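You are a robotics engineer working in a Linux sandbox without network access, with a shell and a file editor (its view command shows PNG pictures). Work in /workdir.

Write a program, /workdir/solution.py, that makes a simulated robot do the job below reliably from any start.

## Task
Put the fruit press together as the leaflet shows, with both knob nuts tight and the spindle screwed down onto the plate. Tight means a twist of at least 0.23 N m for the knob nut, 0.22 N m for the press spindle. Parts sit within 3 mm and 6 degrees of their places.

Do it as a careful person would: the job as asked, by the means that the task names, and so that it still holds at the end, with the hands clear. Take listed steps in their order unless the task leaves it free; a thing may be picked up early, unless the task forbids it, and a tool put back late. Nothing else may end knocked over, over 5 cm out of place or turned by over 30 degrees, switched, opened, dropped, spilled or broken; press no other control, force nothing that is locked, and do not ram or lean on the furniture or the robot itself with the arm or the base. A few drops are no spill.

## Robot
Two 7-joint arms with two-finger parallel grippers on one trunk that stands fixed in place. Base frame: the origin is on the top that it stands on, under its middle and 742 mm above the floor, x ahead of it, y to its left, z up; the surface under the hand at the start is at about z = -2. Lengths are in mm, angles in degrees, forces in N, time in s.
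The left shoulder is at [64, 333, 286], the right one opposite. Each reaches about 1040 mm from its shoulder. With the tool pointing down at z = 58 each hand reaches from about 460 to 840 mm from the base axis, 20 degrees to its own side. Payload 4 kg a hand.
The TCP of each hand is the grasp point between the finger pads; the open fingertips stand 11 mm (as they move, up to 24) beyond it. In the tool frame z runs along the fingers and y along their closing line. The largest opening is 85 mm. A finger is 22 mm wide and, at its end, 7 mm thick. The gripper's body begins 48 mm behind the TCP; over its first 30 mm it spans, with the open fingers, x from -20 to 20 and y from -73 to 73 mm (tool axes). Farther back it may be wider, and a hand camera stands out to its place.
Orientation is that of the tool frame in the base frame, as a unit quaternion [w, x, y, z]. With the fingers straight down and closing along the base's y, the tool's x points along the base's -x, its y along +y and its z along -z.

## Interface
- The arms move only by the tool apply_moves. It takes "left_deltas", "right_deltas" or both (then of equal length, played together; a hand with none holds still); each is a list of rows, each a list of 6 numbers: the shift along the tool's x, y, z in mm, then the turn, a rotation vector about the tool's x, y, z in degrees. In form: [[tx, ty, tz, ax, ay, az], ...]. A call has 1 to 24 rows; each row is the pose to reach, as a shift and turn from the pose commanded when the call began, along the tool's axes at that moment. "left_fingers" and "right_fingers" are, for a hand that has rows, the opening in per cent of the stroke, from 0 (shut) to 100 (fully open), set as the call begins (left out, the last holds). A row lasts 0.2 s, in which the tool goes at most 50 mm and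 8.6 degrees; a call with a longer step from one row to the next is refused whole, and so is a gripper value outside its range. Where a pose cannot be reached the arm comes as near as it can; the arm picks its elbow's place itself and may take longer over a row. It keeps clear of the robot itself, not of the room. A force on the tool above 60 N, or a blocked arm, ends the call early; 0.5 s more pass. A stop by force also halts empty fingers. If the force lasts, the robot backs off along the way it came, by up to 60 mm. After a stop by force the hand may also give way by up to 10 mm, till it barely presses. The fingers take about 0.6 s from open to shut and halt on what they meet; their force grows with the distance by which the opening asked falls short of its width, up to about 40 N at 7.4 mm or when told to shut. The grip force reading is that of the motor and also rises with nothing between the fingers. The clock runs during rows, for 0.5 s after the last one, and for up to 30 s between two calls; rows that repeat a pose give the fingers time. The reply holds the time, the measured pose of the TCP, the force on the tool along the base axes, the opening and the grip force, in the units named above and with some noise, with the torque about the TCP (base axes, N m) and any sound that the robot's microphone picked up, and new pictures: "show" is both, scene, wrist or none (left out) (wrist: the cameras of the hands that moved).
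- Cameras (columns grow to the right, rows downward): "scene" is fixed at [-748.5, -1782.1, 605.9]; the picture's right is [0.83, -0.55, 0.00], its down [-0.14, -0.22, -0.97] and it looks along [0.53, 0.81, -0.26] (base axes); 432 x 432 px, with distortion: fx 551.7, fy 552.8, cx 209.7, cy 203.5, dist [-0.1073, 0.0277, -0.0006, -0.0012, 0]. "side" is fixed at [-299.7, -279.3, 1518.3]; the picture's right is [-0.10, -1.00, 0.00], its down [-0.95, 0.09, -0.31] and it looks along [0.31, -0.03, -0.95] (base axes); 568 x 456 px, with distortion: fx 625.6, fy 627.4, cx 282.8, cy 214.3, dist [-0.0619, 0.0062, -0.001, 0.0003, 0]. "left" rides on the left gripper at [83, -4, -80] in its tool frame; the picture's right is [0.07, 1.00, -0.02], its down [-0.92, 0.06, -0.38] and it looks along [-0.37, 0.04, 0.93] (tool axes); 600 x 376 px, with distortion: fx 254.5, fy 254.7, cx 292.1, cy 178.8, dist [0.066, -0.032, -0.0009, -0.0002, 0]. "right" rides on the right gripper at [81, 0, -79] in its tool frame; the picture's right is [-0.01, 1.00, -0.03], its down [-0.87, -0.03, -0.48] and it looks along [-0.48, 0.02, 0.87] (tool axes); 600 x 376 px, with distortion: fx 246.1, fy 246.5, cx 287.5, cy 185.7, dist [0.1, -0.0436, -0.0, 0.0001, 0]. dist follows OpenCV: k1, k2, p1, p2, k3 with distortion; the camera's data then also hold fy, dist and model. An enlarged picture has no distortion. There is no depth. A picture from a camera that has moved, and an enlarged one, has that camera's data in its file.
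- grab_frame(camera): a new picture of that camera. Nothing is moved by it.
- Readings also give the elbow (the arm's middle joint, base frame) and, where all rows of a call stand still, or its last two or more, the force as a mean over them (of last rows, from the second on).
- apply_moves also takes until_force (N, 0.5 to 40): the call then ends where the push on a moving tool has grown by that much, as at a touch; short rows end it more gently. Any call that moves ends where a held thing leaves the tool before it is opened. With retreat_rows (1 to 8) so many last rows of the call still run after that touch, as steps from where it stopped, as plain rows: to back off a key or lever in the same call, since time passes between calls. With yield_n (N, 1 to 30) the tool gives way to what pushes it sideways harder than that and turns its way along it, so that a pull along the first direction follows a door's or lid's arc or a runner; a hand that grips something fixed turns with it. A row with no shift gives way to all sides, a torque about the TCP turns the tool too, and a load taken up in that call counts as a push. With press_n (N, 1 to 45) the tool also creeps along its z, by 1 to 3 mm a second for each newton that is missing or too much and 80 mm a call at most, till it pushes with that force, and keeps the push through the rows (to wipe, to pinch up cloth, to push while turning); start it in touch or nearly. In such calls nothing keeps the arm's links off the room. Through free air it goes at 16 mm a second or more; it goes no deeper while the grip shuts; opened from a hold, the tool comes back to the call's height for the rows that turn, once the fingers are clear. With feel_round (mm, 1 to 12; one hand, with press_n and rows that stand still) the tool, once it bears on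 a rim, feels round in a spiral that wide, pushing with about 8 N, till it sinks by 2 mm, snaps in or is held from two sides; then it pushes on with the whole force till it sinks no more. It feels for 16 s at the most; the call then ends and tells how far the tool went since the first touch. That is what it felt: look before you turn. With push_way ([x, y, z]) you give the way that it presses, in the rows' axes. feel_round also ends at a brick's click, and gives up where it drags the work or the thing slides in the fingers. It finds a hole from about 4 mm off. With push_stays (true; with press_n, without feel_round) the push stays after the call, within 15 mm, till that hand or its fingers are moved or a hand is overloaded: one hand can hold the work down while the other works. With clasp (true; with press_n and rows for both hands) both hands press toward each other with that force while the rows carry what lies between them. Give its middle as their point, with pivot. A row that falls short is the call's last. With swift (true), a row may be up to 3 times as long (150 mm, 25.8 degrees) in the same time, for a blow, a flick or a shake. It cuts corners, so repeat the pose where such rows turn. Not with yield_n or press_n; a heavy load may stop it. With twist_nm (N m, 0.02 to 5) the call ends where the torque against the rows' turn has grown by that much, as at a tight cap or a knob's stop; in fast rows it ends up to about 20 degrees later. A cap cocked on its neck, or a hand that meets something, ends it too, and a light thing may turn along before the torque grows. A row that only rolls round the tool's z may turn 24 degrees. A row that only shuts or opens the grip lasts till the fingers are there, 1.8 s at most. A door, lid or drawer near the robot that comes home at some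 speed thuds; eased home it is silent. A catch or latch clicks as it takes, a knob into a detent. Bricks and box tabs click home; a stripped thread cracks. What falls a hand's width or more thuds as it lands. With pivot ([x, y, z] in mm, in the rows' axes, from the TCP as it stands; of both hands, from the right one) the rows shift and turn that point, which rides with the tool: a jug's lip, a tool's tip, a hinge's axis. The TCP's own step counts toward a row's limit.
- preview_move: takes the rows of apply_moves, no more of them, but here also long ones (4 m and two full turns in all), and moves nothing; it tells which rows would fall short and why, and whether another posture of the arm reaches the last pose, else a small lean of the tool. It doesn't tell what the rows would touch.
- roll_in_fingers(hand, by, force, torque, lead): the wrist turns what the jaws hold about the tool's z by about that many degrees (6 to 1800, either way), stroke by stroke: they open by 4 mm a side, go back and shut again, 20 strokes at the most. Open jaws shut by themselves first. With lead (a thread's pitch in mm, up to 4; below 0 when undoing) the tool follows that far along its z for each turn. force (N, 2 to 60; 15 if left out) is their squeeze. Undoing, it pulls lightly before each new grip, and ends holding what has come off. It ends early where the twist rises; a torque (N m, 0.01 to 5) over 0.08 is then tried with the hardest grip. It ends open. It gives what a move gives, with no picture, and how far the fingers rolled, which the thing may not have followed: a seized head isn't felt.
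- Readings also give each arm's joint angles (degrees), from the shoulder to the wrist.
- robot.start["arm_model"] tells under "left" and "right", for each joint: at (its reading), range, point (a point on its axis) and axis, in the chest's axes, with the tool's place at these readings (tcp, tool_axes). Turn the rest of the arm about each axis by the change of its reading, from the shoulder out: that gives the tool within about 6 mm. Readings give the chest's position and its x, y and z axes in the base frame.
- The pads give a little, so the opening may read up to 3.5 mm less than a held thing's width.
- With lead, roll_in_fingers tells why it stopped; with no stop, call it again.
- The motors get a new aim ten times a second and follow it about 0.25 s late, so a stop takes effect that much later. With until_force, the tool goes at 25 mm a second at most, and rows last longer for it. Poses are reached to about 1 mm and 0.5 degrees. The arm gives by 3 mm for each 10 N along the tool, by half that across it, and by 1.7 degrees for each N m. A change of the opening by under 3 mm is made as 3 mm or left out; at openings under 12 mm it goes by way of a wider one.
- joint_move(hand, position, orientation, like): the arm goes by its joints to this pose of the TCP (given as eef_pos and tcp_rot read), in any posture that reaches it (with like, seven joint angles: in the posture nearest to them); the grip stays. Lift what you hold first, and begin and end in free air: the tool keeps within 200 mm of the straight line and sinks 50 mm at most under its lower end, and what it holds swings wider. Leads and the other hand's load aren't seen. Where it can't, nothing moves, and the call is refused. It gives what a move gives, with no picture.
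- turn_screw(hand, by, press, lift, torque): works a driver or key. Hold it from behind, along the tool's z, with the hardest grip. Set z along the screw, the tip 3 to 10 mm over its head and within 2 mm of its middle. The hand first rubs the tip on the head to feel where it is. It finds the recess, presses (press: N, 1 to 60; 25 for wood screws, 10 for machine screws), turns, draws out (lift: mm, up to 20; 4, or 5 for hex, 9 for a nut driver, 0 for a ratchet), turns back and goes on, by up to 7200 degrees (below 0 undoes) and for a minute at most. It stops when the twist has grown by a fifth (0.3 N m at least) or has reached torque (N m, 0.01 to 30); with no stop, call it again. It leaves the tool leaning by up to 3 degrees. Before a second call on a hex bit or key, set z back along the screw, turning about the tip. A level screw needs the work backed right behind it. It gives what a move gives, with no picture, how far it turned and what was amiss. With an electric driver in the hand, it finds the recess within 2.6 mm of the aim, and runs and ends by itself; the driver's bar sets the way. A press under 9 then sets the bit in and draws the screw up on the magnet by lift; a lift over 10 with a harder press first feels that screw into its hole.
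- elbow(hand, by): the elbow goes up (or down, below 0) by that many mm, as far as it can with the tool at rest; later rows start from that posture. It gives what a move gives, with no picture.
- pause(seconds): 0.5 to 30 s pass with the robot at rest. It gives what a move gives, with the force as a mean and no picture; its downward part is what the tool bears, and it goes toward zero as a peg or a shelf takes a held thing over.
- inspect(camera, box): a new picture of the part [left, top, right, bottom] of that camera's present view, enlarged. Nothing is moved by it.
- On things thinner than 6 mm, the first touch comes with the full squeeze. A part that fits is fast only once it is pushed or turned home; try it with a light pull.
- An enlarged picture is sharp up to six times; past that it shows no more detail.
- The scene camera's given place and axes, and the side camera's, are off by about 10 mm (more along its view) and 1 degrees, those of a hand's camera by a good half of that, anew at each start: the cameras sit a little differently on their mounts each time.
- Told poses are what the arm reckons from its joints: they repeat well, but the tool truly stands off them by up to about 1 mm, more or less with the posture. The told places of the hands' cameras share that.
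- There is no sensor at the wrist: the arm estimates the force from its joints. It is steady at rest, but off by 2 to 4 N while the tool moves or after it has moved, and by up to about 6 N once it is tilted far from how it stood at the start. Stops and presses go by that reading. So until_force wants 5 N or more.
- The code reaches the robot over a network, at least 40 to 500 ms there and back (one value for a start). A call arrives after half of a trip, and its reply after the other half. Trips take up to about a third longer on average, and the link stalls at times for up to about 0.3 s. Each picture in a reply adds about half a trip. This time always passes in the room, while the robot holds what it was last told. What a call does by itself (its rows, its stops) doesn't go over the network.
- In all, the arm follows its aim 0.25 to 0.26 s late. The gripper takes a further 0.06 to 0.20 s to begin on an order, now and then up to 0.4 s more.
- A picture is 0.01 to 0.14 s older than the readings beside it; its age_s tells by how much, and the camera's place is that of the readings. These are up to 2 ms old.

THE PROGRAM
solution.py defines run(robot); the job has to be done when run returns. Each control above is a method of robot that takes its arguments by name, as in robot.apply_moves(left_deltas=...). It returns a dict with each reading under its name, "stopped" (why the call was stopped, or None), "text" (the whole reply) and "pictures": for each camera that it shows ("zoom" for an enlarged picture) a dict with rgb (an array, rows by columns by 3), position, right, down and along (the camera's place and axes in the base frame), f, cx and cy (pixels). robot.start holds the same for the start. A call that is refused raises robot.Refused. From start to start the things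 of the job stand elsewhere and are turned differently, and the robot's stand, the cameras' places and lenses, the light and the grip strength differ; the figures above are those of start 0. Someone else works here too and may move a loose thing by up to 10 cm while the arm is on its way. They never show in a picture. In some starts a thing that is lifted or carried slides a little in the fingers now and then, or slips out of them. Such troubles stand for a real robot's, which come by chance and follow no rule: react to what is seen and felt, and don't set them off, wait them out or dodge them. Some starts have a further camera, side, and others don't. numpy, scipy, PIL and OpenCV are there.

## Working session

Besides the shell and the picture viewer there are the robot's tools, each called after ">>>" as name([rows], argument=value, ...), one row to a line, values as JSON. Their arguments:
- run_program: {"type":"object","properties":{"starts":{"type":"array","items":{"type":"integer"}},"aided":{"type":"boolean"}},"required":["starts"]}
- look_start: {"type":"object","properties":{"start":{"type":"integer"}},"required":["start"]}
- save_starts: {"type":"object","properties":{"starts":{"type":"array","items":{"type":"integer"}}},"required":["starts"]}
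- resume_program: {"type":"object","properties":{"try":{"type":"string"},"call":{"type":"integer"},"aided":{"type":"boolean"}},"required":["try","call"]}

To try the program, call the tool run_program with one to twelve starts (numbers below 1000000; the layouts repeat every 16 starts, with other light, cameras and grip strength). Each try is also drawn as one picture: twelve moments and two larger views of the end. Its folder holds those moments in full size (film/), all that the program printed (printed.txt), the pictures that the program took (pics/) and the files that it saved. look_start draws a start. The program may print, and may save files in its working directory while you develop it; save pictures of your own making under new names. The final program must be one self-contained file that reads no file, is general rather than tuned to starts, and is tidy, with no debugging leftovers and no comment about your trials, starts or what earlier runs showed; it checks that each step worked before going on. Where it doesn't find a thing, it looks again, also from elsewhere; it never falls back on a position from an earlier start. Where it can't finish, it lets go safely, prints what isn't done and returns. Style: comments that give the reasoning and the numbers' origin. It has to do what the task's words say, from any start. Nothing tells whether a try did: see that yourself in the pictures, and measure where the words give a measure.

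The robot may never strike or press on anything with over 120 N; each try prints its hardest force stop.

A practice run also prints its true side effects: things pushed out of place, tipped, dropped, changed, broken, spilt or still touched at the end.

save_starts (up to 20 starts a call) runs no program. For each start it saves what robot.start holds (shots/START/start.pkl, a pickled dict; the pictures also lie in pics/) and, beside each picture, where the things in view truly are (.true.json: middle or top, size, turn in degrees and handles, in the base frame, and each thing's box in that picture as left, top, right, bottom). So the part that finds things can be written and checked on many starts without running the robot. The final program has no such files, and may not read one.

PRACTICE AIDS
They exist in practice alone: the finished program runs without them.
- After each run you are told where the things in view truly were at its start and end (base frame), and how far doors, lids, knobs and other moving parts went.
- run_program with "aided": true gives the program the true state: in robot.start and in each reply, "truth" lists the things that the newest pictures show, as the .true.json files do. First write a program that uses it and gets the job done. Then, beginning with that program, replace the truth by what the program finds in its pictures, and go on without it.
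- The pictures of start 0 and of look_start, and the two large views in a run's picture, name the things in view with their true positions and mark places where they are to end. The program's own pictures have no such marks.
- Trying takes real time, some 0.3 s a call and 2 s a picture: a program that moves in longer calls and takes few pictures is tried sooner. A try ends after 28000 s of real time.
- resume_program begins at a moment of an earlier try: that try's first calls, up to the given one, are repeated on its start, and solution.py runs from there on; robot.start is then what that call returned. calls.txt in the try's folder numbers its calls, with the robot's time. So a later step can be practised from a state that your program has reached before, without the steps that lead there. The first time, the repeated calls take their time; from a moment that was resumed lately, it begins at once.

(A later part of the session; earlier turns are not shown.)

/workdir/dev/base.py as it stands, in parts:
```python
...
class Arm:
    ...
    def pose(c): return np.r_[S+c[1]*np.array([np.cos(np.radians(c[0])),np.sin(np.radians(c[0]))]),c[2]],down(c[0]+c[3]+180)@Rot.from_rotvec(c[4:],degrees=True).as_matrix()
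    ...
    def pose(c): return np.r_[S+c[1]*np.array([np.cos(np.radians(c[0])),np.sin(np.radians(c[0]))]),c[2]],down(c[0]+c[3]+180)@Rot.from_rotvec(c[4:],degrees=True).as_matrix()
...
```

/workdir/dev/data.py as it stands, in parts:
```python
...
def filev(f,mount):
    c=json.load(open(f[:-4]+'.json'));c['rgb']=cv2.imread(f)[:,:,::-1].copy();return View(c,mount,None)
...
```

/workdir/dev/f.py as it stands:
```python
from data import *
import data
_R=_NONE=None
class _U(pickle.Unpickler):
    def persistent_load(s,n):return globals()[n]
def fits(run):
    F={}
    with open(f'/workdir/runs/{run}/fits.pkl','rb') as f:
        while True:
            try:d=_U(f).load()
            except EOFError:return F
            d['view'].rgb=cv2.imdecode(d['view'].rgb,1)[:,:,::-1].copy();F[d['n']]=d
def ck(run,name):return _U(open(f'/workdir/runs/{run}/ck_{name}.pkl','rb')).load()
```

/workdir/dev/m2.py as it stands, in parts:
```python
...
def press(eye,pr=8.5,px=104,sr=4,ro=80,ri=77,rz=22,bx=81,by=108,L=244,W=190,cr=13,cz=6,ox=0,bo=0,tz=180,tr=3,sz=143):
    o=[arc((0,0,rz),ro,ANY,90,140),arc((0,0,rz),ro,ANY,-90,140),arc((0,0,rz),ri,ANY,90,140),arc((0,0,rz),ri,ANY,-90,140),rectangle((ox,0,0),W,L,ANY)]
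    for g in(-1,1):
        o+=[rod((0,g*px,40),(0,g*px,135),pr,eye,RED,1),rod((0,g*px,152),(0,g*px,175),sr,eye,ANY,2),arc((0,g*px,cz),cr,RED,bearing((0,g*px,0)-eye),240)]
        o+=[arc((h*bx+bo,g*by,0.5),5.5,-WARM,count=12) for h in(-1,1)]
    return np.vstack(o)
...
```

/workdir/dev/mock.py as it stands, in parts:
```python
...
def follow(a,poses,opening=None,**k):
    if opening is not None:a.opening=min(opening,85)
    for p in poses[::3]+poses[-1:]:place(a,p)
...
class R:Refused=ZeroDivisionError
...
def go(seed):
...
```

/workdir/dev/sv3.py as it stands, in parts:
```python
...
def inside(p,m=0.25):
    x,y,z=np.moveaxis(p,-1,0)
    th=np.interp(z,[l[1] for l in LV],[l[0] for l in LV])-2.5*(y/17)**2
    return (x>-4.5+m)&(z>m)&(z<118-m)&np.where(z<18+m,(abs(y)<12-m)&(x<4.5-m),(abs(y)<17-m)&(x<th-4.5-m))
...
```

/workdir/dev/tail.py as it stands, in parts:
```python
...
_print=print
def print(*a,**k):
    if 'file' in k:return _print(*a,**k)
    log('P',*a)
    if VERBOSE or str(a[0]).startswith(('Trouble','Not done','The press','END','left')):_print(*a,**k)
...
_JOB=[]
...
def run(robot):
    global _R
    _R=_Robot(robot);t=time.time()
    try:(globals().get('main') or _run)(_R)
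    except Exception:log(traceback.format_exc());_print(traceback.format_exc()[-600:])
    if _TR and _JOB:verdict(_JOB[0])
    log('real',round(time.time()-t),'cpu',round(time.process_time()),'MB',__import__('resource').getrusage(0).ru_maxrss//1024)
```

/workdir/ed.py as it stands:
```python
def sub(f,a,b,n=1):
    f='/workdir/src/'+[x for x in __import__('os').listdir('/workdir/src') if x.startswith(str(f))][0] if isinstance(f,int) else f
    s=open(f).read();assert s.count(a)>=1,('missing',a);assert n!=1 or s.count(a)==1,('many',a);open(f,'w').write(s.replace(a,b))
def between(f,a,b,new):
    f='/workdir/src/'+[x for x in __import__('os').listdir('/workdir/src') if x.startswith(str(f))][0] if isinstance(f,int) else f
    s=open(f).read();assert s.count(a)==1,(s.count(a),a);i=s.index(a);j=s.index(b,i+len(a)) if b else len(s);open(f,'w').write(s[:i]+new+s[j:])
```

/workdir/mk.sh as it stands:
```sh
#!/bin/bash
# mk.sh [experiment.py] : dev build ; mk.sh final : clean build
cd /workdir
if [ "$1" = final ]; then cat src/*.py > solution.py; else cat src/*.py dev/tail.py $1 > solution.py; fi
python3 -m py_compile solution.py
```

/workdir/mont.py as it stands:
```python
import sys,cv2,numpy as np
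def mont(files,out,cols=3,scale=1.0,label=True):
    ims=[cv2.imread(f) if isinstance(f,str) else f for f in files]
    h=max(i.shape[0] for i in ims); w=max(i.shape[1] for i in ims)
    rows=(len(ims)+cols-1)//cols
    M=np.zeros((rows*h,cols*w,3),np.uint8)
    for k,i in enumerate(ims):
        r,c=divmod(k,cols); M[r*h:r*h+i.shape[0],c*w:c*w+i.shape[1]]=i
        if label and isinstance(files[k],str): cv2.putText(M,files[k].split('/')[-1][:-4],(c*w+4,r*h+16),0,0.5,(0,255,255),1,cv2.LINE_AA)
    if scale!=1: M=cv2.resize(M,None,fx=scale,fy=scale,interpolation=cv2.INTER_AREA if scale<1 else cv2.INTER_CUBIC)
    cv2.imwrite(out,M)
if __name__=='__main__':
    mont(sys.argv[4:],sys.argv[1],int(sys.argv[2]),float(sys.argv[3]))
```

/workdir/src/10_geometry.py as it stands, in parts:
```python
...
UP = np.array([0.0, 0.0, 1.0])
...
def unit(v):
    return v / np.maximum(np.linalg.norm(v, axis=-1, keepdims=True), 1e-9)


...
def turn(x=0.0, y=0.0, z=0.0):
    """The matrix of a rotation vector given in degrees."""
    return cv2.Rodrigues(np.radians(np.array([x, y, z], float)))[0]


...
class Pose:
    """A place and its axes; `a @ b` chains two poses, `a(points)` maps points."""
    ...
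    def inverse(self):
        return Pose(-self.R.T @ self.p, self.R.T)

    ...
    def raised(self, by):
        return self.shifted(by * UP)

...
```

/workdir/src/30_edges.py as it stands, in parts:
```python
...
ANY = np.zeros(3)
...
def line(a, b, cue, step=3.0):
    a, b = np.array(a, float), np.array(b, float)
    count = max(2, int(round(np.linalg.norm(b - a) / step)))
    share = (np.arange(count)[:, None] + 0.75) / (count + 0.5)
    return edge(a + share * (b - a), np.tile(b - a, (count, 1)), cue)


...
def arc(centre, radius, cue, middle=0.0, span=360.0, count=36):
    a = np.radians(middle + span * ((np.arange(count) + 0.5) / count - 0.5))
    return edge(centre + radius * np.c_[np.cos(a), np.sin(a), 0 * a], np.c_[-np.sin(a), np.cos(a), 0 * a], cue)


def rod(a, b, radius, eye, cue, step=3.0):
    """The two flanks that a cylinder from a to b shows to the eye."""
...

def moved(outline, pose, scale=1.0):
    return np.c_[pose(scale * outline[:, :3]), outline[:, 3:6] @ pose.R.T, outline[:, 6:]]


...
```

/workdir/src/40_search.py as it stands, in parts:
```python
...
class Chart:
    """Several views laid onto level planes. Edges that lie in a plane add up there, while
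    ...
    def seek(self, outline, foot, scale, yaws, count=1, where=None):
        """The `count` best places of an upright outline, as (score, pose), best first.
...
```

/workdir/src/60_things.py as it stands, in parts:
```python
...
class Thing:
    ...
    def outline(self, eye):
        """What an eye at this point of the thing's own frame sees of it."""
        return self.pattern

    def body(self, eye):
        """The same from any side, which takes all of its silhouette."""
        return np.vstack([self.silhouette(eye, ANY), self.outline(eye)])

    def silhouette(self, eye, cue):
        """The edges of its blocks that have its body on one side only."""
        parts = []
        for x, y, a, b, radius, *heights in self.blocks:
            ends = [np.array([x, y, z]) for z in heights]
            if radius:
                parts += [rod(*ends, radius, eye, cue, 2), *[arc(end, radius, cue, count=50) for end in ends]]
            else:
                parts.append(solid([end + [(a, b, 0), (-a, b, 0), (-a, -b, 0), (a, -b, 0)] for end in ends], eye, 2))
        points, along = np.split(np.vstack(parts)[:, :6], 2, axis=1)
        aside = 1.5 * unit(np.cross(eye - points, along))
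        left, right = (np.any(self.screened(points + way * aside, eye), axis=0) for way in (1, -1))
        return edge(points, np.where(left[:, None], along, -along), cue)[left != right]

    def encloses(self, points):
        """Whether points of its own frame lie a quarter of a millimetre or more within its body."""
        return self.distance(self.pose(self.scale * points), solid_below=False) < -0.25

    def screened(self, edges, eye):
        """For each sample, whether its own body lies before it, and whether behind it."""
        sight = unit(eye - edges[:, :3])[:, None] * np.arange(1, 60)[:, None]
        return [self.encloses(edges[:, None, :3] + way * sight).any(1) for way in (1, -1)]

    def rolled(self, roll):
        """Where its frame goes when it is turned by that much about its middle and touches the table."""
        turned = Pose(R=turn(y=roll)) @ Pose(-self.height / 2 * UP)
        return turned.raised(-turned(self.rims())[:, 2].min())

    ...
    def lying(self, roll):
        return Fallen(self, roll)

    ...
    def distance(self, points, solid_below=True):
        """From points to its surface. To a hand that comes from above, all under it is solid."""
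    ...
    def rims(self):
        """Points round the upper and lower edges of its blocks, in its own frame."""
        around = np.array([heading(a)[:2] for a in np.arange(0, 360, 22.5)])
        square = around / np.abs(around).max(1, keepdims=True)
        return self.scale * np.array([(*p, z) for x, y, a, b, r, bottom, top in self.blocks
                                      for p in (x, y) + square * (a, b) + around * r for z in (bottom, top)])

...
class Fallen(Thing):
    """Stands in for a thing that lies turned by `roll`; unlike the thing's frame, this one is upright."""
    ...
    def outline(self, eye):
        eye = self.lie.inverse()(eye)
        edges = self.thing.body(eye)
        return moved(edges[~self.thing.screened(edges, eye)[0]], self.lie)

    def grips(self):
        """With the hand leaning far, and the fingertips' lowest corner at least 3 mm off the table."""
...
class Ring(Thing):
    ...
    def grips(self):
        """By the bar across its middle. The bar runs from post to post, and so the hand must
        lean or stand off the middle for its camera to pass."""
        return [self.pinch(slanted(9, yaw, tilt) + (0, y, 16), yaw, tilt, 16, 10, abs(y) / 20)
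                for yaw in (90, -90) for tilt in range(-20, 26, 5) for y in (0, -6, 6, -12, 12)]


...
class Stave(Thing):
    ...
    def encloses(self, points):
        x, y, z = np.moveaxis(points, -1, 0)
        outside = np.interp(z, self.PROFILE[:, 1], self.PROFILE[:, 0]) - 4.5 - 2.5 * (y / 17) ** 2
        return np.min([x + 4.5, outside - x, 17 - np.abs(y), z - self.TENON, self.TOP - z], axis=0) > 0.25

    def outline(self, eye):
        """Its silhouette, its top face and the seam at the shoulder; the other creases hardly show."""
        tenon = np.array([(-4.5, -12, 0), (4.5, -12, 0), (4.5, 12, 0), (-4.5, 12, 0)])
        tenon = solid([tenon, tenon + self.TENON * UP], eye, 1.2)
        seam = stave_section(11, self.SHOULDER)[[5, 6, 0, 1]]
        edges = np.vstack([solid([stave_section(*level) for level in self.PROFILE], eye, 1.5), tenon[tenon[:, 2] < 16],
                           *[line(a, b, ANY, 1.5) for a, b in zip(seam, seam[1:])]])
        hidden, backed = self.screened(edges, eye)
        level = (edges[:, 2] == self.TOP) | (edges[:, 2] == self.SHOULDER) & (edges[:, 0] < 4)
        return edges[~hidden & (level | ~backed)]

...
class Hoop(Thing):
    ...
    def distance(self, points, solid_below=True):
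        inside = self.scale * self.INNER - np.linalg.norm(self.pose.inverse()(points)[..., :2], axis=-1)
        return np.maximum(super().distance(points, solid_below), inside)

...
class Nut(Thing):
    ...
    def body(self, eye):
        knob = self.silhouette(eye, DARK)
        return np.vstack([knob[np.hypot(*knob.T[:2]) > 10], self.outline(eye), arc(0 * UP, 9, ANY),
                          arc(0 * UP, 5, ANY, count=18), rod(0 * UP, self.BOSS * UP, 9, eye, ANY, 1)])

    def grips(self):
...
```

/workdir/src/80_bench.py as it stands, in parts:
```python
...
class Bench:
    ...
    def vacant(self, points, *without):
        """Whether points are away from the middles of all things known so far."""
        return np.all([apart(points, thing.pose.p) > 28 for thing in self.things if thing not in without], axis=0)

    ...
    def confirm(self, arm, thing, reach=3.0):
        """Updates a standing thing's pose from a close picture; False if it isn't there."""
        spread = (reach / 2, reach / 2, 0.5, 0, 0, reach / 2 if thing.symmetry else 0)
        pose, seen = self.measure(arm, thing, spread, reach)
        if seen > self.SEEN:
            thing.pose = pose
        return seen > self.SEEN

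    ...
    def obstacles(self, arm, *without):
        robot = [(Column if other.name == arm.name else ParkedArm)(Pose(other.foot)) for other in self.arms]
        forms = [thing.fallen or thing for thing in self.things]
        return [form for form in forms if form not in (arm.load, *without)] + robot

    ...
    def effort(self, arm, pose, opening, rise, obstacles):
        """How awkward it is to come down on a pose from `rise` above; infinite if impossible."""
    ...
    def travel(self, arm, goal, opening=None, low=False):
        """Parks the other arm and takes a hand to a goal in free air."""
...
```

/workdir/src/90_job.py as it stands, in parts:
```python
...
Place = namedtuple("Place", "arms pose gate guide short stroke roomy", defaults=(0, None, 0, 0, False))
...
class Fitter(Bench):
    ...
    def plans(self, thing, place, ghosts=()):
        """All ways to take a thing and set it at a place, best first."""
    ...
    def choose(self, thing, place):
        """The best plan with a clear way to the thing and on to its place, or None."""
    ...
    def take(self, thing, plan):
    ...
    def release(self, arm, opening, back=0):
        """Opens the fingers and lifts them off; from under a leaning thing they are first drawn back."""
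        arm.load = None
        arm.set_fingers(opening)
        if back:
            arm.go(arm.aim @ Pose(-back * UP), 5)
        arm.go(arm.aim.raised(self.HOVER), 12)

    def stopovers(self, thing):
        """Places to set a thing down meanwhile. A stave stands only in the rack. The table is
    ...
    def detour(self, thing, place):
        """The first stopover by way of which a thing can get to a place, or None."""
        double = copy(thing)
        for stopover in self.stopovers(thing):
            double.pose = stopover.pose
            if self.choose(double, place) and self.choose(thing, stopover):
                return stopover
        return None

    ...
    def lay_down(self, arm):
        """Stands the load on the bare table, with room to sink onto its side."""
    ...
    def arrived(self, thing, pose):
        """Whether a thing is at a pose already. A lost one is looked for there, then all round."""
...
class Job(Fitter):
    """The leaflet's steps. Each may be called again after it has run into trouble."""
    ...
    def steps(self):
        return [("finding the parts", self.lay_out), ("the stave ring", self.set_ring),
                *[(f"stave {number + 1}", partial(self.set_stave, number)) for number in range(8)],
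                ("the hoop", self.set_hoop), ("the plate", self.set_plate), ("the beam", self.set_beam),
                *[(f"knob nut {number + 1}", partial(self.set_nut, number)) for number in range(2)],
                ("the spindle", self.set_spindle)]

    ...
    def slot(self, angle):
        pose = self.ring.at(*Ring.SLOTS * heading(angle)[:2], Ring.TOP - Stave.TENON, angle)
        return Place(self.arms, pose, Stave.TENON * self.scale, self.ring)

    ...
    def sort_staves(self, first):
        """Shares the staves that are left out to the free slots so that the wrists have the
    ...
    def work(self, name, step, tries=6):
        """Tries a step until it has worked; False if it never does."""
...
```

```bash
cd /workdir/dev && cat > z3.py <<'E'
from mock import *
import mock
class Stop(Exception):pass
def tip(s,t):
    f=t.fallen;t.lost=True;lean=t.rolled(t.rests[f.roll])@t.rolled(f.roll).inverse()
    o=[]
    for a in s.arms:
        ob=s.obstacles(a,f)
        o.append(sorted({(round(g.pose.yaw),round(np.degrees(np.arcsin(g.pose.R[2,0])))) for g in f.grips() if s.effort(a,f.pose@g.pose,g.opening,70,ob)<np.inf}))
    near=min(s.obstacles(s.arms[0],f),key=lambda x:x.distance(f.pose(f.rims())).min())
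    P=s.stopovers(t if isinstance(t,Stave) else f)
    print(f.pose.p.round(),round(f.pose.yaw),type(near).__name__,round(near.distance(f.pose(f.rims())).min()),'takes',[len(x) for x in o],'places',len(P),'direct',sum(bool(s.plans(f,p._replace(pose=p.pose@lean))) for p in P[:16]),flush=True)
    raise Stop
Job.tip_up=tip
for seed in range(*map(int,sys.argv[1:])):
    print(seed,end=' ')
    try:go(seed)
    except Stop:pass
E
(FALL=b timeout 560 python3 z3.py 4 16 1 > o1.txt 2>&1 & FALL=s timeout 560 python3 z3.py 3 16 1 > o2.txt 2>&1; wait); cut -c1-220 o1.txt o2.txt
```

```text
4 [ 61. -56.  -1.] -26 Pole 3 takes [0, 0] places 175 direct 0
5 [170. -74.  -9.] 177 Press 76 takes [9, 9] places 180 direct 11
6 [ 12. 552. -11.] 75 Nut 112 takes [9, 0] places 245 direct 11
7 [301.   4.  -2.] 140 Press 11 takes [6, 23] places 177 direct 14
8 [185. -21.  -8.] 134 Press 64 takes [10, 17] places 191 direct 12
9 [284.   4.  -9.] -106 Press 28 takes [20, 17] places 231 direct 14
10 [ 112. -130.  -10.] -92 Press 28 takes [9, 12] places 268 direct 16
11 [ 11. 222.  -6.] -121 ParkedArm 39 takes [11, 2] places 229 direct 10
12 [ 207. -224.   -2.] 38 Press 36 takes [5, 14] places 231 direct 9
13 [446. 527.  -3.] 30 Press 94 takes [24, 0] places 272 direct 15
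14 [192.  10.  -6.] -127 Press 43 takes [16, 11] places 147 direct 12
15 [189.  24.  -5.] 83 Pole 2 takes [15, 15] places 160 direct 12
3 [301. 139.  -4.] 173 Press 1 takes [0, 0] places 16 direct 0
4 [ 219. -419.   -1.] -13 Rack 4 takes [4, 0] places 16 direct 0
5 [ 168. -184.   -9.] 161 Press 54 takes [3, 14] places 16 direct 1
6 [101. 169. -11.] 75 Rack 16 takes [0, 2] places 16 direct 0
7 [ 233. -179.   -2.] -131 Rack 2 takes [2, 11] places 16 direct 1
8 [ 372. -371.   -8.] 162 Block 7 takes [1, 4] places 16 direct 0
9 [ 206. -189.   -9.] -30 Press 2 takes [0, 10] places 16 direct 0
10 [ 351. -352.  -10.] -63 Press 28 takes [17, 3] places 16 direct 5
11 [ 378. -217.   -6.] -26 Press 1 takes [9, 6] places 16 direct 2
12 [ 279. -308.   -2.] -75 Press 4 takes [4, 5] places 16 direct 8
13 [184. 359.  -3.] -7 Column 7 takes [4, 5] places 16 direct 0
14 [ 260. -474.   -6.] -163 Rack 11 takes [8, 0] places 16 direct 12
15 [ 174. -437.   -5.] 53 Rack 18 takes [3, 7] places 16 direct 0
```

```bash
cd /workdir && cat > e.py <<'E'
from ed import *
sub(90,'''        double = copy(thing)
        for stopover in self.stopovers(thing):
''','''        double, within_grasp = copy(thing), self.plans(thing, Place(self.arms, thing.pose))
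        for stopover in self.stopovers(thing) if within_grasp else ():
''')
E
python3 e.py && cat > dev/knock.py <<'E'
def knock(job,thing,roll,up):
    if getattr(thing,'knocked',0):return
    job.arrived(thing,Pose((9999,0,0)))
    for place in job.stopovers(Fallen(thing,90)) if thing is not job.beam else job.stopovers(thing):
        place=place._replace(pose=(place.pose@thing.rolled(roll)).raised(up))
        plan=job.choose(thing,place)
        if plan:break
    else:
        _print('no knock plan',thing.name);return
    job.take(thing,plan);arm=plan.arm
    job.travel(arm,plan.goal.raised(25)@arm.hold.inverse());arm.go(arm.aim.raised(-25),6)
    job.release(arm,plan.grip.opening,30);thing.lost=thing.knocked=True
    arm.follow([arm.aim]*10)
    _print('knocked',thing.name,[(t['centre'],t['tilt']) for t in job.robot.grab_frame(camera=arm.name)['truth'] if t['name']==thing.name])
def drop_stave(job,n):
    if getattr(job,'dropped',0):return
    job.sort_staves(n);t=job.staves[n];job.arrived(t,Pose((9999,0,0)));plan=job.choose(t,job.slot(job.SLOTS[n]));job.take(t,plan)
    if int(job.press.pose.p[0])%2:plan.arm.hold=plan.arm.hold@Pose(R=turn(y=25))
    job.lay_down(plan.arm);job.dropped=1
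def main(robot):
    job=Job(robot);S=job.steps()
    S[13:13]=[('k nut',lambda:knock(job,job.nuts[0],80,6))]
    S[12:12]=[('k beam',lambda:knock(job,job.beam,66,22))]
    S[11:11]=[('k plate',lambda:knock(job,job.plate,72,4))]
    S[5:5]=[('k stave',lambda:drop_stave(job,3))]
    for s in S:
        if not job.work(*s,3):_print('Not done',s[0]);job.work('b',job.back_off,1)
        if s[0]=='knob nut 1':break
    _JOB[:]=[]
E
./mk.sh dev/knock.py
```

```text
(no output)
```

>>> run_program(starts=[34,37,39,40,45], aided=true)

```text
start 34: the program ran to its end; ended at 401 s after 169 calls; force stops 0; side effects: none; picture: runs/073_start34/film.png
truly, at the start (base frame, mm): stave ring middle [361.0, 482.0, 10.0], turned -93.0 degrees; stave middle [199.0, 136.0, 59.0], turned 47.0 degrees; stave middle [166.0, 101.0, 59.0], turned 47.0 degrees; stave middle [133.0, 66.0, 59.0], turned 50.0 degrees; stave middle [100.0, 31.0, 59.0], turned 42.0 degrees; stave middle [242.0, 95.0, 59.0], turned -133.0 degrees; stave middle [209.0, 60.0, 59.0], turned -133.0 degrees; stave middle [176.0, 25.0, 59.0], turned -133.0 degrees; stave middle [144.0, -10.0, 59.0], turned -133.0 degrees; iron hoop middle [334.0, -195.0, 9.0], turned -114.0 degrees; pressing plate middle [521.0, 636.0, 48.0], turned -102.0 degrees; cross beam middle [194.0, 442.0, 14.0], turned -97.0 degrees; knob nut middle [238.0, 705.0, 8.0], turned -90.0 degrees; knob nut middle [430.0, 670.0, 8.0], turned -83.0 degrees; press spindle middle [498.0, -45.0, 51.0], turned 33.0 degrees; spindle block middle [498.0, -45.0, 19.0], turned -115.0 degrees
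truly, at the end (base frame, mm): stave ring middle [398.0, 213.0, 35.0], turned -100.0 degrees; stave middle [397.0, 267.0, 85.0], turned -10.0 degrees; stave middle [166.0, 101.0, 59.0], turned 47.0 degrees; stave middle [395.0, 28.0, 6.0], turned -78.0 degrees; stave middle [100.0, 31.0, 59.0], turned 42.0 degrees; stave middle [242.0, 95.0, 59.0], turned -133.0 degrees; stave middle [209.0, 60.0, 59.0], turned -133.0 degrees; stave middle [439.0, 205.0, 85.0], turned -100.0 degrees; stave middle [378.0, 163.0, 85.0], turned 170.0 degrees; iron hoop middle [334.0, -195.0, 9.0], turned -114.0 degrees; pressing plate middle [521.0, 636.0, 48.0], turned -102.0 degrees; cross beam middle [194.0, 442.0, 14.0], turned -97.0 degrees; knob nut middle [238.0, 705.0, 8.0], turned -90.0 degrees; knob nut middle [430.0, 670.0, 8.0], turned -83.0 degrees; press spindle middle [498.0, -45.0, 51.0], turned 33.0 degrees; spindle block middle [498.0, -45.0, 19.0], turned -115.0 degrees
21, in work
    step()
    ~~~~^^
  File "solution.py", line 1894, in set_stave
    if not self.arrived(self.staves[number], place.pose):
           ~~~~~~~~~~~~^^^^^^^^^^^^^^^^^^^^^^^^^^^^^^^^^
  File "solution.py", line 1739, in arrived
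    self.refind(thing)
    ~~~~~~~~~~~^^^^^^^
  File "solution.py", line 1392, in refind
    spot(arm, thing, chart)
    ~~~~^^^^^^^^^^^^^^^^^^^
  File "solution.py", line 1348, in spot
    fits += [(seen, pose, roll)] * (seen > self.SEEN)
            ~~~~~~~~~~~~~~~~~~~~~^~~~~~~~~~~~~~~~~~~~
TypeError: can't multiply sequence by non-int of type 'numpy.bool'

END ring:1.8/0 stave8:288.2/90 hoop:427.8/0 plate:444.9/0 beam:338.2/0 nut2:463.1/0 spindle:315.3/0

start 37: the program ran to its end; ended at 189 s after 60 calls; force stops 0; side effects: none; picture: runs/073_start37/film.png
truly, at the start (base frame, mm): stave ring middle [270.0, -593.0, 3.0], turned -67.0 degrees; stave middle [182.0, -312.0, 52.0], turned 97.0 degrees; stave middle [188.0, -359.0, 52.0], turned 99.0 degrees; stave middle [194.0, -407.0, 52.0], turned 97.0 degrees; stave middle [200.0, -455.0, 52.0], turned 97.0 degrees; stave middle [242.0, -304.0, 52.0], turned -83.0 degrees; stave middle [248.0, -352.0, 52.0], turned -83.0 degrees; stave middle [254.0, -400.0, 52.0], turned -83.0 degrees; stave middle [260.0, -447.0, 52.0], turned -83.0 degrees; iron hoop middle [329.0, 95.0, 2.0], turned -63.0 degrees; pressing plate middle [504.0, -349.0, 41.0], turned -81.0 degrees; cross beam middle [149.0, 52.0, 7.0], turned -65.0 degrees; knob nut middle [146.0, 295.0, 0.0], turned -95.0 degrees; knob nut middle [226.0, 196.0, 0.0], turned -85.0 degrees; press spindle middle [300.0, 255.0, 43.0], turned -97.0 degrees; leaflet middle [573.0, -3.0, 129.0], turned -72.0 degrees
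truly, at the end (base frame, mm): stave ring middle [227.0, -670.0, 3.0], turned -69.0 degrees; stave middle [182.0, -312.0, 52.0], turned 97.0 degrees; stave middle [188.0, -359.0, 52.0], turned 99.0 degrees; stave middle [194.0, -407.0, 52.0], turned 97.0 degrees; stave middle [200.0, -455.0, 52.0], turned 97.0 degrees; stave middle [242.0, -304.0, 52.0], turned -83.0 degrees; stave middle [248.0, -352.0, 52.0], turned -83.0 degrees; stave middle [254.0, -400.0, 52.0], turned -83.0 degrees; stave middle [260.0, -447.0, 52.0], turned -83.0 degrees; iron hoop middle [329.0, 95.0, 2.0], turned -63.0 degrees; pressing plate middle [504.0, -349.0, 41.0], turned -81.0 degrees; cross beam middle [149.0, 52.0, 7.0], turned -65.0 degrees; knob nut middle [146.0, 295.0, 0.0], turned -95.0 degrees; knob nut middle [226.0, 196.0, 0.0], turned -85.0 degrees; press spindle middle [300.0, 255.0, 43.0], turned -97.0 degrees; stave rack middle [221.0, -379.0, 2.0], turned -83.0 degrees
Trouble with the stave ring: the stave ring has to be looked for
^^^^^^
  File "solution.py", line 1744, in install
    if not self.arrived(thing, place.pose) and not self.confirm(self.carry(thing, place), thing, 4):
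           ~~~~~~~~~~~~^^^^^^^^^^^^^^^^^^^
  File "solution.py", line 1739, in arrived
    self.refind(thing)
    ~~~~~~~~~~~^^^^^^^
  File "solution.py", line 1392, in refind
    spot(arm, thing, chart)
    ~~~~^^^^^^^^^^^^^^^^^^^
  File "solution.py", line 1348, in spot
    fits += [(seen, pose, roll)] * (seen > self.SEEN)
            ~~~~~~~~~~~~~~~~~~~~~^~~~~~~~~~~~~~~~~~~~
TypeError: can't multiply sequence by non-int of type 'numpy.bool'

END ring:573.3/0 stave8:324.1/0 hoop:246.5/0 plate:267.6/0 beam:324.7/0 nut2:421.9/0 spindle:407.5/0

start 39: the program ran to its end; ended at 174 s after 64 calls; force stops 0; side effects: none; picture: runs/073_start39/film.png
truly, at the start (base frame, mm): stave ring middle [352.0, 54.0, 9.0], turned -104.0 degrees; stave middle [177.0, -310.0, 58.0], turned 141.0 degrees; stave middle [214.0, -340.0, 58.0], turned 141.0 degrees; stave middle [250.0, -370.0, 58.0], turned 141.0 degrees; stave middle [287.0, -400.0, 58.0], turned 141.0 degrees; stave middle [214.0, -264.0, 58.0], turned -39.0 degrees; stave middle [251.0, -294.0, 58.0], turned -39.0 degrees; stave middle [288.0, -324.0, 58.0], turned -39.0 degrees; stave middle [325.0, -354.0, 58.0], turned -39.0 degrees; iron hoop middle [323.0, -559.0, 9.0], turned -64.0 degrees; pressing plate middle [318.0, 266.0, 47.0], turned -96.0 degrees; cross beam middle [126.0, -34.0, 13.0], turned -69.0 degrees; knob nut middle [136.0, 201.0, 7.0], turned -50.0 degrees; knob nut middle [188.0, 212.0, 7.0], turned -121.0 degrees; press spindle middle [441.0, -430.0, 49.0], turned -33.0 degrees; leaflet middle [632.0, -96.0, 136.0], turned -79.0 degrees
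truly, at the end (base frame, mm): stave ring middle [345.0, 65.0, 9.0], turned -108.0 degrees; stave middle [177.0, -310.0, 58.0], turned 141.0 degrees; stave middle [214.0, -340.0, 58.0], turned 141.0 degrees; stave middle [250.0, -370.0, 58.0], turned 141.0 degrees; stave middle [287.0, -400.0, 58.0], turned 141.0 degrees; stave middle [214.0, -264.0, 58.0], turned -39.0 degrees; stave middle [251.0, -294.0, 58.0], turned -39.0 degrees; stave middle [288.0, -324.0, 58.0], turned -39.0 degrees; stave middle [325.0, -354.0, 58.0], turned -39.0 degrees; iron hoop middle [323.0, -559.0, 9.0], turned -64.0 degrees; pressing plate middle [318.0, 266.0, 47.0], turned -96.0 degrees; cross beam middle [126.0, -34.0, 13.0], turned -69.0 degrees; knob nut middle [136.0, 201.0, 7.0], turned -50.0 degrees; knob nut middle [188.0, 212.0, 7.0], turned -121.0 degrees; press spindle middle [441.0, -430.0, 49.0], turned -33.0 degrees; leaflet middle [632.0, -96.0, 136.0], turned -79.0 degrees
Trouble with the stave ring: the stave ring slipped out of the fingers
^^^^^^
  File "solution.py", line 1744, in install
    if not self.arrived(thing, place.pose) and not self.confirm(self.carry(thing, place), thing, 4):
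           ~~~~~~~~~~~~^^^^^^^^^^^^^^^^^^^
  File "solution.py", line 1739, in arrived
    self.refind(thing)
    ~~~~~~~~~~~^^^^^^^
  File "solution.py", line 1392, in refind
    spot(arm, thing, chart)
    ~~~~^^^^^^^^^^^^^^^^^^^
  File "solution.py", line 1348, in spot
    fits += [(seen, pose, roll)] * (seen > self.SEEN)
            ~~~~~~~~~~~~~~~~~~~~~^~~~~~~~~~~~~~~~~~~~
TypeError: can't multiply sequence by non-int of type 'numpy.bool'

END ring:227.1/0 stave8:213.0/0 hoop:421.3/0 plate:430.7/0 beam:328.0/0 nut2:394.3/0 spindle:311.4/0

start 40: the program ran to its end; ended at 400 s after 180 calls; force stops 0; side effects: none; picture: runs/073_start40/film.png
truly, at the start (base frame, mm): stave ring middle [322.0, 58.0, 3.0], turned -86.0 degrees; stave middle [230.0, -349.0, 51.0], turned 84.0 degrees; stave middle [225.0, -395.0, 51.0], turned 84.0 degrees; stave middle [221.0, -441.0, 51.0], turned 80.0 degrees; stave middle [216.0, -487.0, 51.0], turned 84.0 degrees; stave middle [288.0, -355.0, 51.0], turned -96.0 degrees; stave middle [283.0, -401.0, 51.0], turned -96.0 degrees; stave middle [278.0, -447.0, 51.0], turned -96.0 degrees; stave middle [274.0, -493.0, 51.0], turned -96.0 degrees; iron hoop middle [414.0, -638.0, 3.0], turned -47.0 degrees; pressing plate middle [336.0, 247.0, 40.0], turned -30.0 degrees; cross beam middle [108.0, 28.0, 7.0], turned -80.0 degrees; knob nut middle [214.0, 224.0, 1.0], turned -53.0 degrees; knob nut middle [301.0, 355.0, 1.0], turned -95.0 degrees; press spindle middle [409.0, -445.0, 42.0], turned 148.0 degrees; leaflet middle [613.0, -226.0, 126.0], turned -97.0 degrees
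truly, at the end (base frame, mm): stave ring middle [365.0, -159.0, 27.0], turned -82.0 degrees; stave middle [348.0, -110.0, 76.0], turned 8.0 degrees; stave middle [406.0, -153.0, 76.0], turned -82.0 degrees; stave middle [200.0, 22.0, 0.0], turned -180.0 degrees; stave middle [362.0, -211.0, 76.0], turned -173.0 degrees; stave middle [287.0, -355.0, 51.0], turned -96.0 degrees; stave middle [283.0, -401.0, 51.0], turned -96.0 degrees; stave middle [278.0, -447.0, 51.0], turned -96.0 degrees; stave middle [273.0, -493.0, 51.0], turned -96.0 degrees; iron hoop middle [414.0, -638.0, 3.0], turned -47.0 degrees; pressing plate middle [336.0, 247.0, 40.0], turned -30.0 degrees; cross beam middle [108.0, 28.0, 7.0], turned -80.0 degrees; knob nut middle [214.0, 224.0, 1.0], turned -53.0 degrees; knob nut middle [301.0, 355.0, 1.0], turned -95.0 degrees; press spindle middle [409.0, -445.0, 42.0], turned 148.0 degrees
21, in work
    step()
    ~~~~^^
  File "solution.py", line 1894, in set_stave
    if not self.arrived(self.staves[number], place.pose):
           ~~~~~~~~~~~~^^^^^^^^^^^^^^^^^^^^^^^^^^^^^^^^^
  File "solution.py", line 1739, in arrived
    self.refind(thing)
    ~~~~~~~~~~~^^^^^^^
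  File "solution.py", line 1392, in refind
    spot(arm, thing, chart)
    ~~~~^^^^^^^^^^^^^^^^^^^
  File "solution.py", line 1348, in spot
    fits += [(seen, pose, roll)] * (seen > self.SEEN)
            ~~~~~~~~~~~~~~~~~~~~~^~~~~~~~~~~~~~~~~~~~
TypeError: can't multiply sequence by non-int of type 'numpy.bool'

END ring:0.8/0 stave8:297.4/90 hoop:493.5/0 plate:409.8/0 beam:347.5/0 nut2:458.2/0 spindle:320.2/0

start 45: the program ran to its end; ended at 392 s after 180 calls; force stops 0; side effects: none; picture: runs/073_start45/film.png
truly, at the start (base frame, mm): stave ring middle [611.0, 359.0, 8.0], turned -158.0 degrees; stave middle [150.0, 300.0, 57.0], turned 70.0 degrees; stave middle [134.0, 256.0, 57.0], turned 70.0 degrees; stave middle [119.0, 211.0, 57.0], turned 70.0 degrees; stave middle [103.0, 167.0, 57.0], turned 73.0 degrees; stave middle [206.0, 280.0, 57.0], turned -110.0 degrees; stave middle [190.0, 236.0, 57.0], turned -110.0 degrees; stave middle [174.0, 191.0, 57.0], turned -110.0 degrees; stave middle [158.0, 147.0, 57.0], turned -110.0 degrees; iron hoop middle [116.0, -191.0, 8.0], turned -171.0 degrees; pressing plate middle [679.0, 495.0, 46.0], turned -103.0 degrees; cross beam middle [405.0, 526.0, 12.0], turned -143.0 degrees; knob nut middle [590.0, 575.0, 6.0], turned -139.0 degrees; knob nut middle [581.0, 687.0, 6.0], turned -178.0 degrees; press spindle middle [314.0, 67.0, 48.0], turned -64.0 degrees; spindle block middle [314.0, 67.0, 17.0], turned -166.0 degrees
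truly, at the end (base frame, mm): stave ring middle [431.0, 192.0, 33.0], turned -130.0 degrees; stave middle [250.0, -42.0, 5.0], turned 30.0 degrees; stave middle [388.0, 159.0, 82.0], turned 140.0 degrees; stave middle [463.0, 165.0, 82.0], turned -131.0 degrees; stave middle [456.0, 239.0, 82.0], turned -41.0 degrees; stave middle [206.0, 280.0, 57.0], turned -110.0 degrees; stave middle [190.0, 236.0, 57.0], turned -110.0 degrees; stave middle [174.0, 191.0, 57.0], turned -110.0 degrees; stave middle [158.0, 147.0, 57.0], turned -110.0 degrees; iron hoop middle [116.0, -191.0, 8.0], turned -171.0 degrees; pressing plate middle [679.0, 495.0, 46.0], turned -103.0 degrees; cross beam middle [405.0, 526.0, 12.0], turned -143.0 degrees; knob nut middle [590.0, 575.0, 6.0], turned -139.0 degrees; knob nut middle [581.0, 687.0, 6.0], turned -178.0 degrees; press spindle middle [314.0, 67.0, 48.0], turned -64.0 degrees; spindle block middle [314.0, 67.0, 17.0], turned -166.0 degrees
Trouble with stave 2: the left hand did not arrive (out of reach)
21, in work
    step()
    ~~~~^^
  File "solution.py", line 1894, in set_stave
    if not self.arrived(self.staves[number], place.pose):
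           ~~~~~~~~~~~~^^^^^^^^^^^^^^^^^^^^^^^^^^^^^^^^^
  File "solution.py", line 1739, in arrived
    self.refind(thing)
    ~~~~~~~~~~~^^^^^^^
  File "solution.py", line 1392, in refind
    spot(arm, thing, chart)
    ~~~~^^^^^^^^^^^^^^^^^^^
  File "solution.py", line 1348, in spot
    fits += [(seen, pose, roll)] * (seen > self.SEEN)
            ~~~~~~~~~~~~~~~~~~~~~^~~~~~~~~~~~~~~~~~~~
TypeError: can't multiply sequence by non-int of type 'numpy.bool'

END ring:1.2/0 stave8:256.3/90 hoop:507.8/0 plate:394.5/0 beam:363.8/0 nut2:461.7/0 spindle:219.6/0
```

```bash
cd /workdir && cat > e.py <<'E'
from ed import *
sub(80,'''                fits += [(seen, pose, roll)] * (seen > self.SEEN)
''','''                if seen > self.SEEN:
                    fits.append((seen, pose, roll))
''')
sub('/workdir/dev/tail.py',"traceback.format_exc()[-600:]","traceback.format_exc()[-250:]")
E
python3 e.py; for s in 34 40 45; do grep " fit " runs/073_start$s/log.txt | tail -1 | cut -c1-200; done; ls runs/073_start34/pics | tail -4; cd dev; cat > z4.py <<'E'
from f import *
import data
ims=[]
for run in ('073_start34','073_start40','073_start45'):
    j=ck(run,'stave4');F=fits(run);d=F[max(F)];t=j.staves[3]
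    f=[p for p in sorted(glob.glob(f'../runs/{run}/pics/*.png')) if 'zoom' not in p][-1];a=[a for a in j.arms if a.name in f][0]
    v=filev(f,a.mount);v.tool=d['view'].tool;c=Chart([v],t.pose.p-330,t.pose.p+330)
    for roll in (0,90,-90):
        form=t.lying(roll) if roll else t;t0=time.time()
        m=c.seek(form.pattern,j.table,j.scale,np.arange(0,360,4),2,lambda p:j.vacant(p,t))
        print(roll,[(round(s,2),p.p[:2].round(),round(p.yaw)) for s,p in m],round(time.time()-t0,1))
    ims+=[cv2.resize(v.rgb[:,:,::-1],None,fx=.8,fy=.8),cv2.resize(i:=cv2.imread(f'../runs/{run}/f{max(F):03d}.jpg'),None,fx=300/i.shape[0],fy=300/i.shape[0])]
mont(ims[::2]+ims[1::2],'/workdir/v/a.png',3)
E
python3 z4.py
```

```text
[167 398s]   fit 48 stave  0.14 168 x [-5.42 -0.03  0.01  0.    0.    0.77] at [461.21 123.04  -1.35] yaw -15.2 lean 0.0  TRUE-fit [-25.2, 82.8, 29.8] tilt 0
[178 398s]   fit 46 stave  0.06 230 x [ 0.38 -3.2   0.01  0.    0.   -2.62] at [384.81 -26.2   -7.5 ] yaw 5.4 lean 0.0  TRUE-fit [-39.8, -84.1, 29.0] tilt 0
[178 391s]   fit 47 stave  0.03 192 x [-2.76  1.77  0.02  0.    0.   -0.44] at [455.28  64.9   -2.77] yaw -36.4 lean 0.0  TRUE-fit [5.3, 101.9, 29.0] tilt 0
199_scene.json
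199_scene.png
200_left.json
200_left.png
0 [(0.38, array([470., 146.]), -4), (0.36, array([476., 194.]), -8)] 0.2
90 [(0.48, array([412.,  32.]), -168), (0.43, array([378.,  24.]), 12)] 0.3
-90 [(0.47, array([412.,  32.]), 12), (0.42, array([376.,  26.]), -168)] 0.3
0 [(0.41, array([384., -23.]), 8), (0.37, array([ 424., -183.]), 4)] 0.2
90 [(0.55, array([202.,  39.]), -92), (0.45, array([202.,   7.]), 92)] 0.3
-90 [(0.55, array([202.,  39.]), 88), (0.44, array([202.,   7.]), -88)] 0.3
0 [(0.34, array([456.,  62.]), -36), (0.33, array([266., -52.]), 32)] 0.2
90 [(0.47, array([240., -26.]), -60), (0.45, array([258., -58.]), 120)] 0.3
-90 [(0.45, array([240., -26.]), 120), (0.45, array([258., -56.]), -60)] 0.3
```

View /workdir/v/a.png

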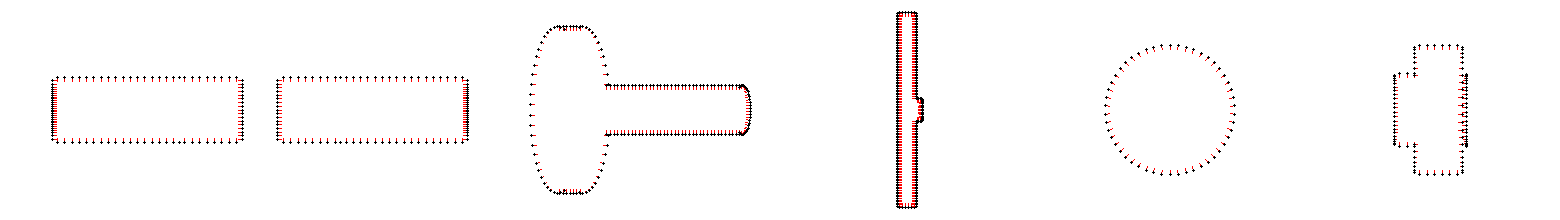

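```bash
cd /workdir/dev && cat > z5.py <<'E'
from f import *
ims=[]
for K in (Stave,Plate,Beam,Nut):
    t=K(Pose(),0.95)
    for r in t.rests:
        f=t.lying(r);im=np.full((220,260,3),255,np.uint8);k=0.8 if K is Beam else 4 if K is Nut else 1.9
        for e in f.pattern:
            p=np.array([130+k*e[0],110-k*e[1]]);n=np.array([-e[4],-e[3]])*4
            cv2.line(im,tuple(p.astype(int).tolist()),tuple((p+n).astype(int).tolist()),(0,0,255));cv2.circle(im,tuple(p.astype(int).tolist()),1,(0,0,0),-1)
        ims.append(im);print(K.name,r,len(f.pattern),np.unique(f.pattern[:,2]),len(f.grips()))
mont(ims,'/workdir/v/a.png',6)
E
python3 z5.py
```

```text
stave 90 128 [ 6. 12. 18.] 52
stave -90 128 [ 0.  6. 12. 18.] 52
pressing plate 109 176 [ 6. 12. 18. 24. 30. 36. 42. 48. 54. 60. 66. 72. 78. 84.] 16
cross beam 90 298 [ 6. 12. 18. 24. 30. 36.] 46
knob nut 180 100 [ 0. 12.] 26
knob nut 90 180 [ 0.  6. 12. 18. 24. 30.] 52
```

View /workdir/v/a.png

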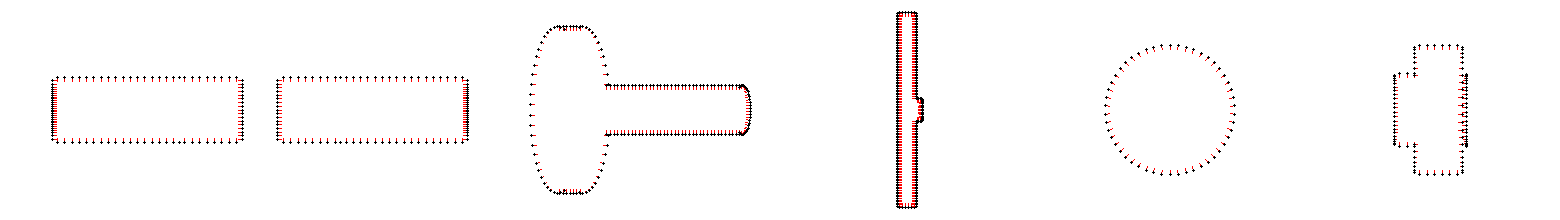

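```bash
cd /workdir && cat > e.py <<'E'
from ed import *
sub(60,'''np.any(self.screened(points + way * aside, eye), axis=0)''','''np.any(screened(points + way * aside, eye, self.in_blocks), axis=0)''')
between(60,'''    def encloses(self, points):
        """Whether points of its own frame lie a quarter''','''    def rolled''','''    def in_blocks(self, points):
        """Whether points of its own frame lie a quarter of a millimetre or more within its blocks."""
        return self.distance(self.pose(self.scale * points), solid_below=False) < -0.25

''')
sub(60,'''        return np.vstack([self.silhouette(eye, ANY), self.outline(eye)])
''','''        edges = np.vstack([self.silhouette(eye, ANY), self.outline(eye)])
        return edges[~screened(edges, eye, self.in_blocks)[0]]
''')
sub(60,'''        eye = self.lie.inverse()(eye)
        edges = self.thing.body(eye)
        return moved(edges[~self.thing.screened(edges, eye)[0]], self.lie)
''','''        return moved(self.thing.body(self.lie.inverse()(eye)), self.lie)
''')
sub(60,'''    def encloses(self, points):
        x, y, z''','''    def in_wood(self, points):
        """Like `in_blocks`, but with its bow and its bevel."""
        x, y, z''')
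sub(60,'''hidden, backed = self.screened(edges, eye)''','''hidden, backed = screened(edges, eye, self.in_wood)''')
sub(60,'''        return np.vstack([knob[np.hypot(*knob.T[:2]) > 10], self.outline(eye), arc(0 * UP, 9, ANY),
                          arc(0 * UP, 5, ANY, count=18), rod(0 * UP, self.BOSS * UP, 9, eye, ANY, 1)])
''','''        edges = np.vstack([knob[np.hypot(*knob.T[:2]) > 10], self.outline(eye), arc(0 * UP, 9, ANY),
                           arc(0 * UP, 5, ANY, count=18), rod(0 * UP, self.BOSS * UP, 9, eye, ANY, 1)])
        return edges[~screened(edges, eye, self.in_blocks)[0]]
''')
sub(30,'''def moved(outline''','''def screened(edges, eye, inside):
    """For each sample, whether a body lies before it, and whether behind it; inside(points) tells the body."""
    sight = unit(eye - edges[:, :3])[:, None] * np.arange(1, 60)[:, None]
    return [inside(edges[:, None, :3] + way * sight).any(1) for way in (1, -1)]


def moved(outline''')
E
python3 e.py && grep -n "encloses\|self.screened" src/*.py; cd dev && python3 z4.py; cd .. && ./mk.sh dev/knock.py
```

```text
0 [(0.38, array([470., 146.]), -4), (0.36, array([476., 194.]), -8)] 0.2
90 [(0.57, array([394.,  28.]), 12), (0.3, array([412., 104.]), -8)] 0.4
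-90 [(0.55, array([394.,  30.]), -168), (0.29, array([424.,  36.]), 12)] 0.4
0 [(0.41, array([384., -23.]), 8), (0.37, array([ 424., -183.]), 4)] 0.3
90 [(0.58, array([202.,  23.]), 88), (0.37, array([ 280., -105.]), 92)] 0.4
-90 [(0.58, array([202.,  23.]), -88), (0.37, array([ 280., -107.]), -88)] 0.4
0 [(0.34, array([456.,  62.]), -36), (0.33, array([266., -52.]), 32)] 0.2
90 [(0.57, array([250., -42.]), 120), (0.3, array([266., -70.]), 120)] 0.4
-90 [(0.56, array([250., -42.]), -60), (0.3, array([266., -68.]), -60)] 0.4
```

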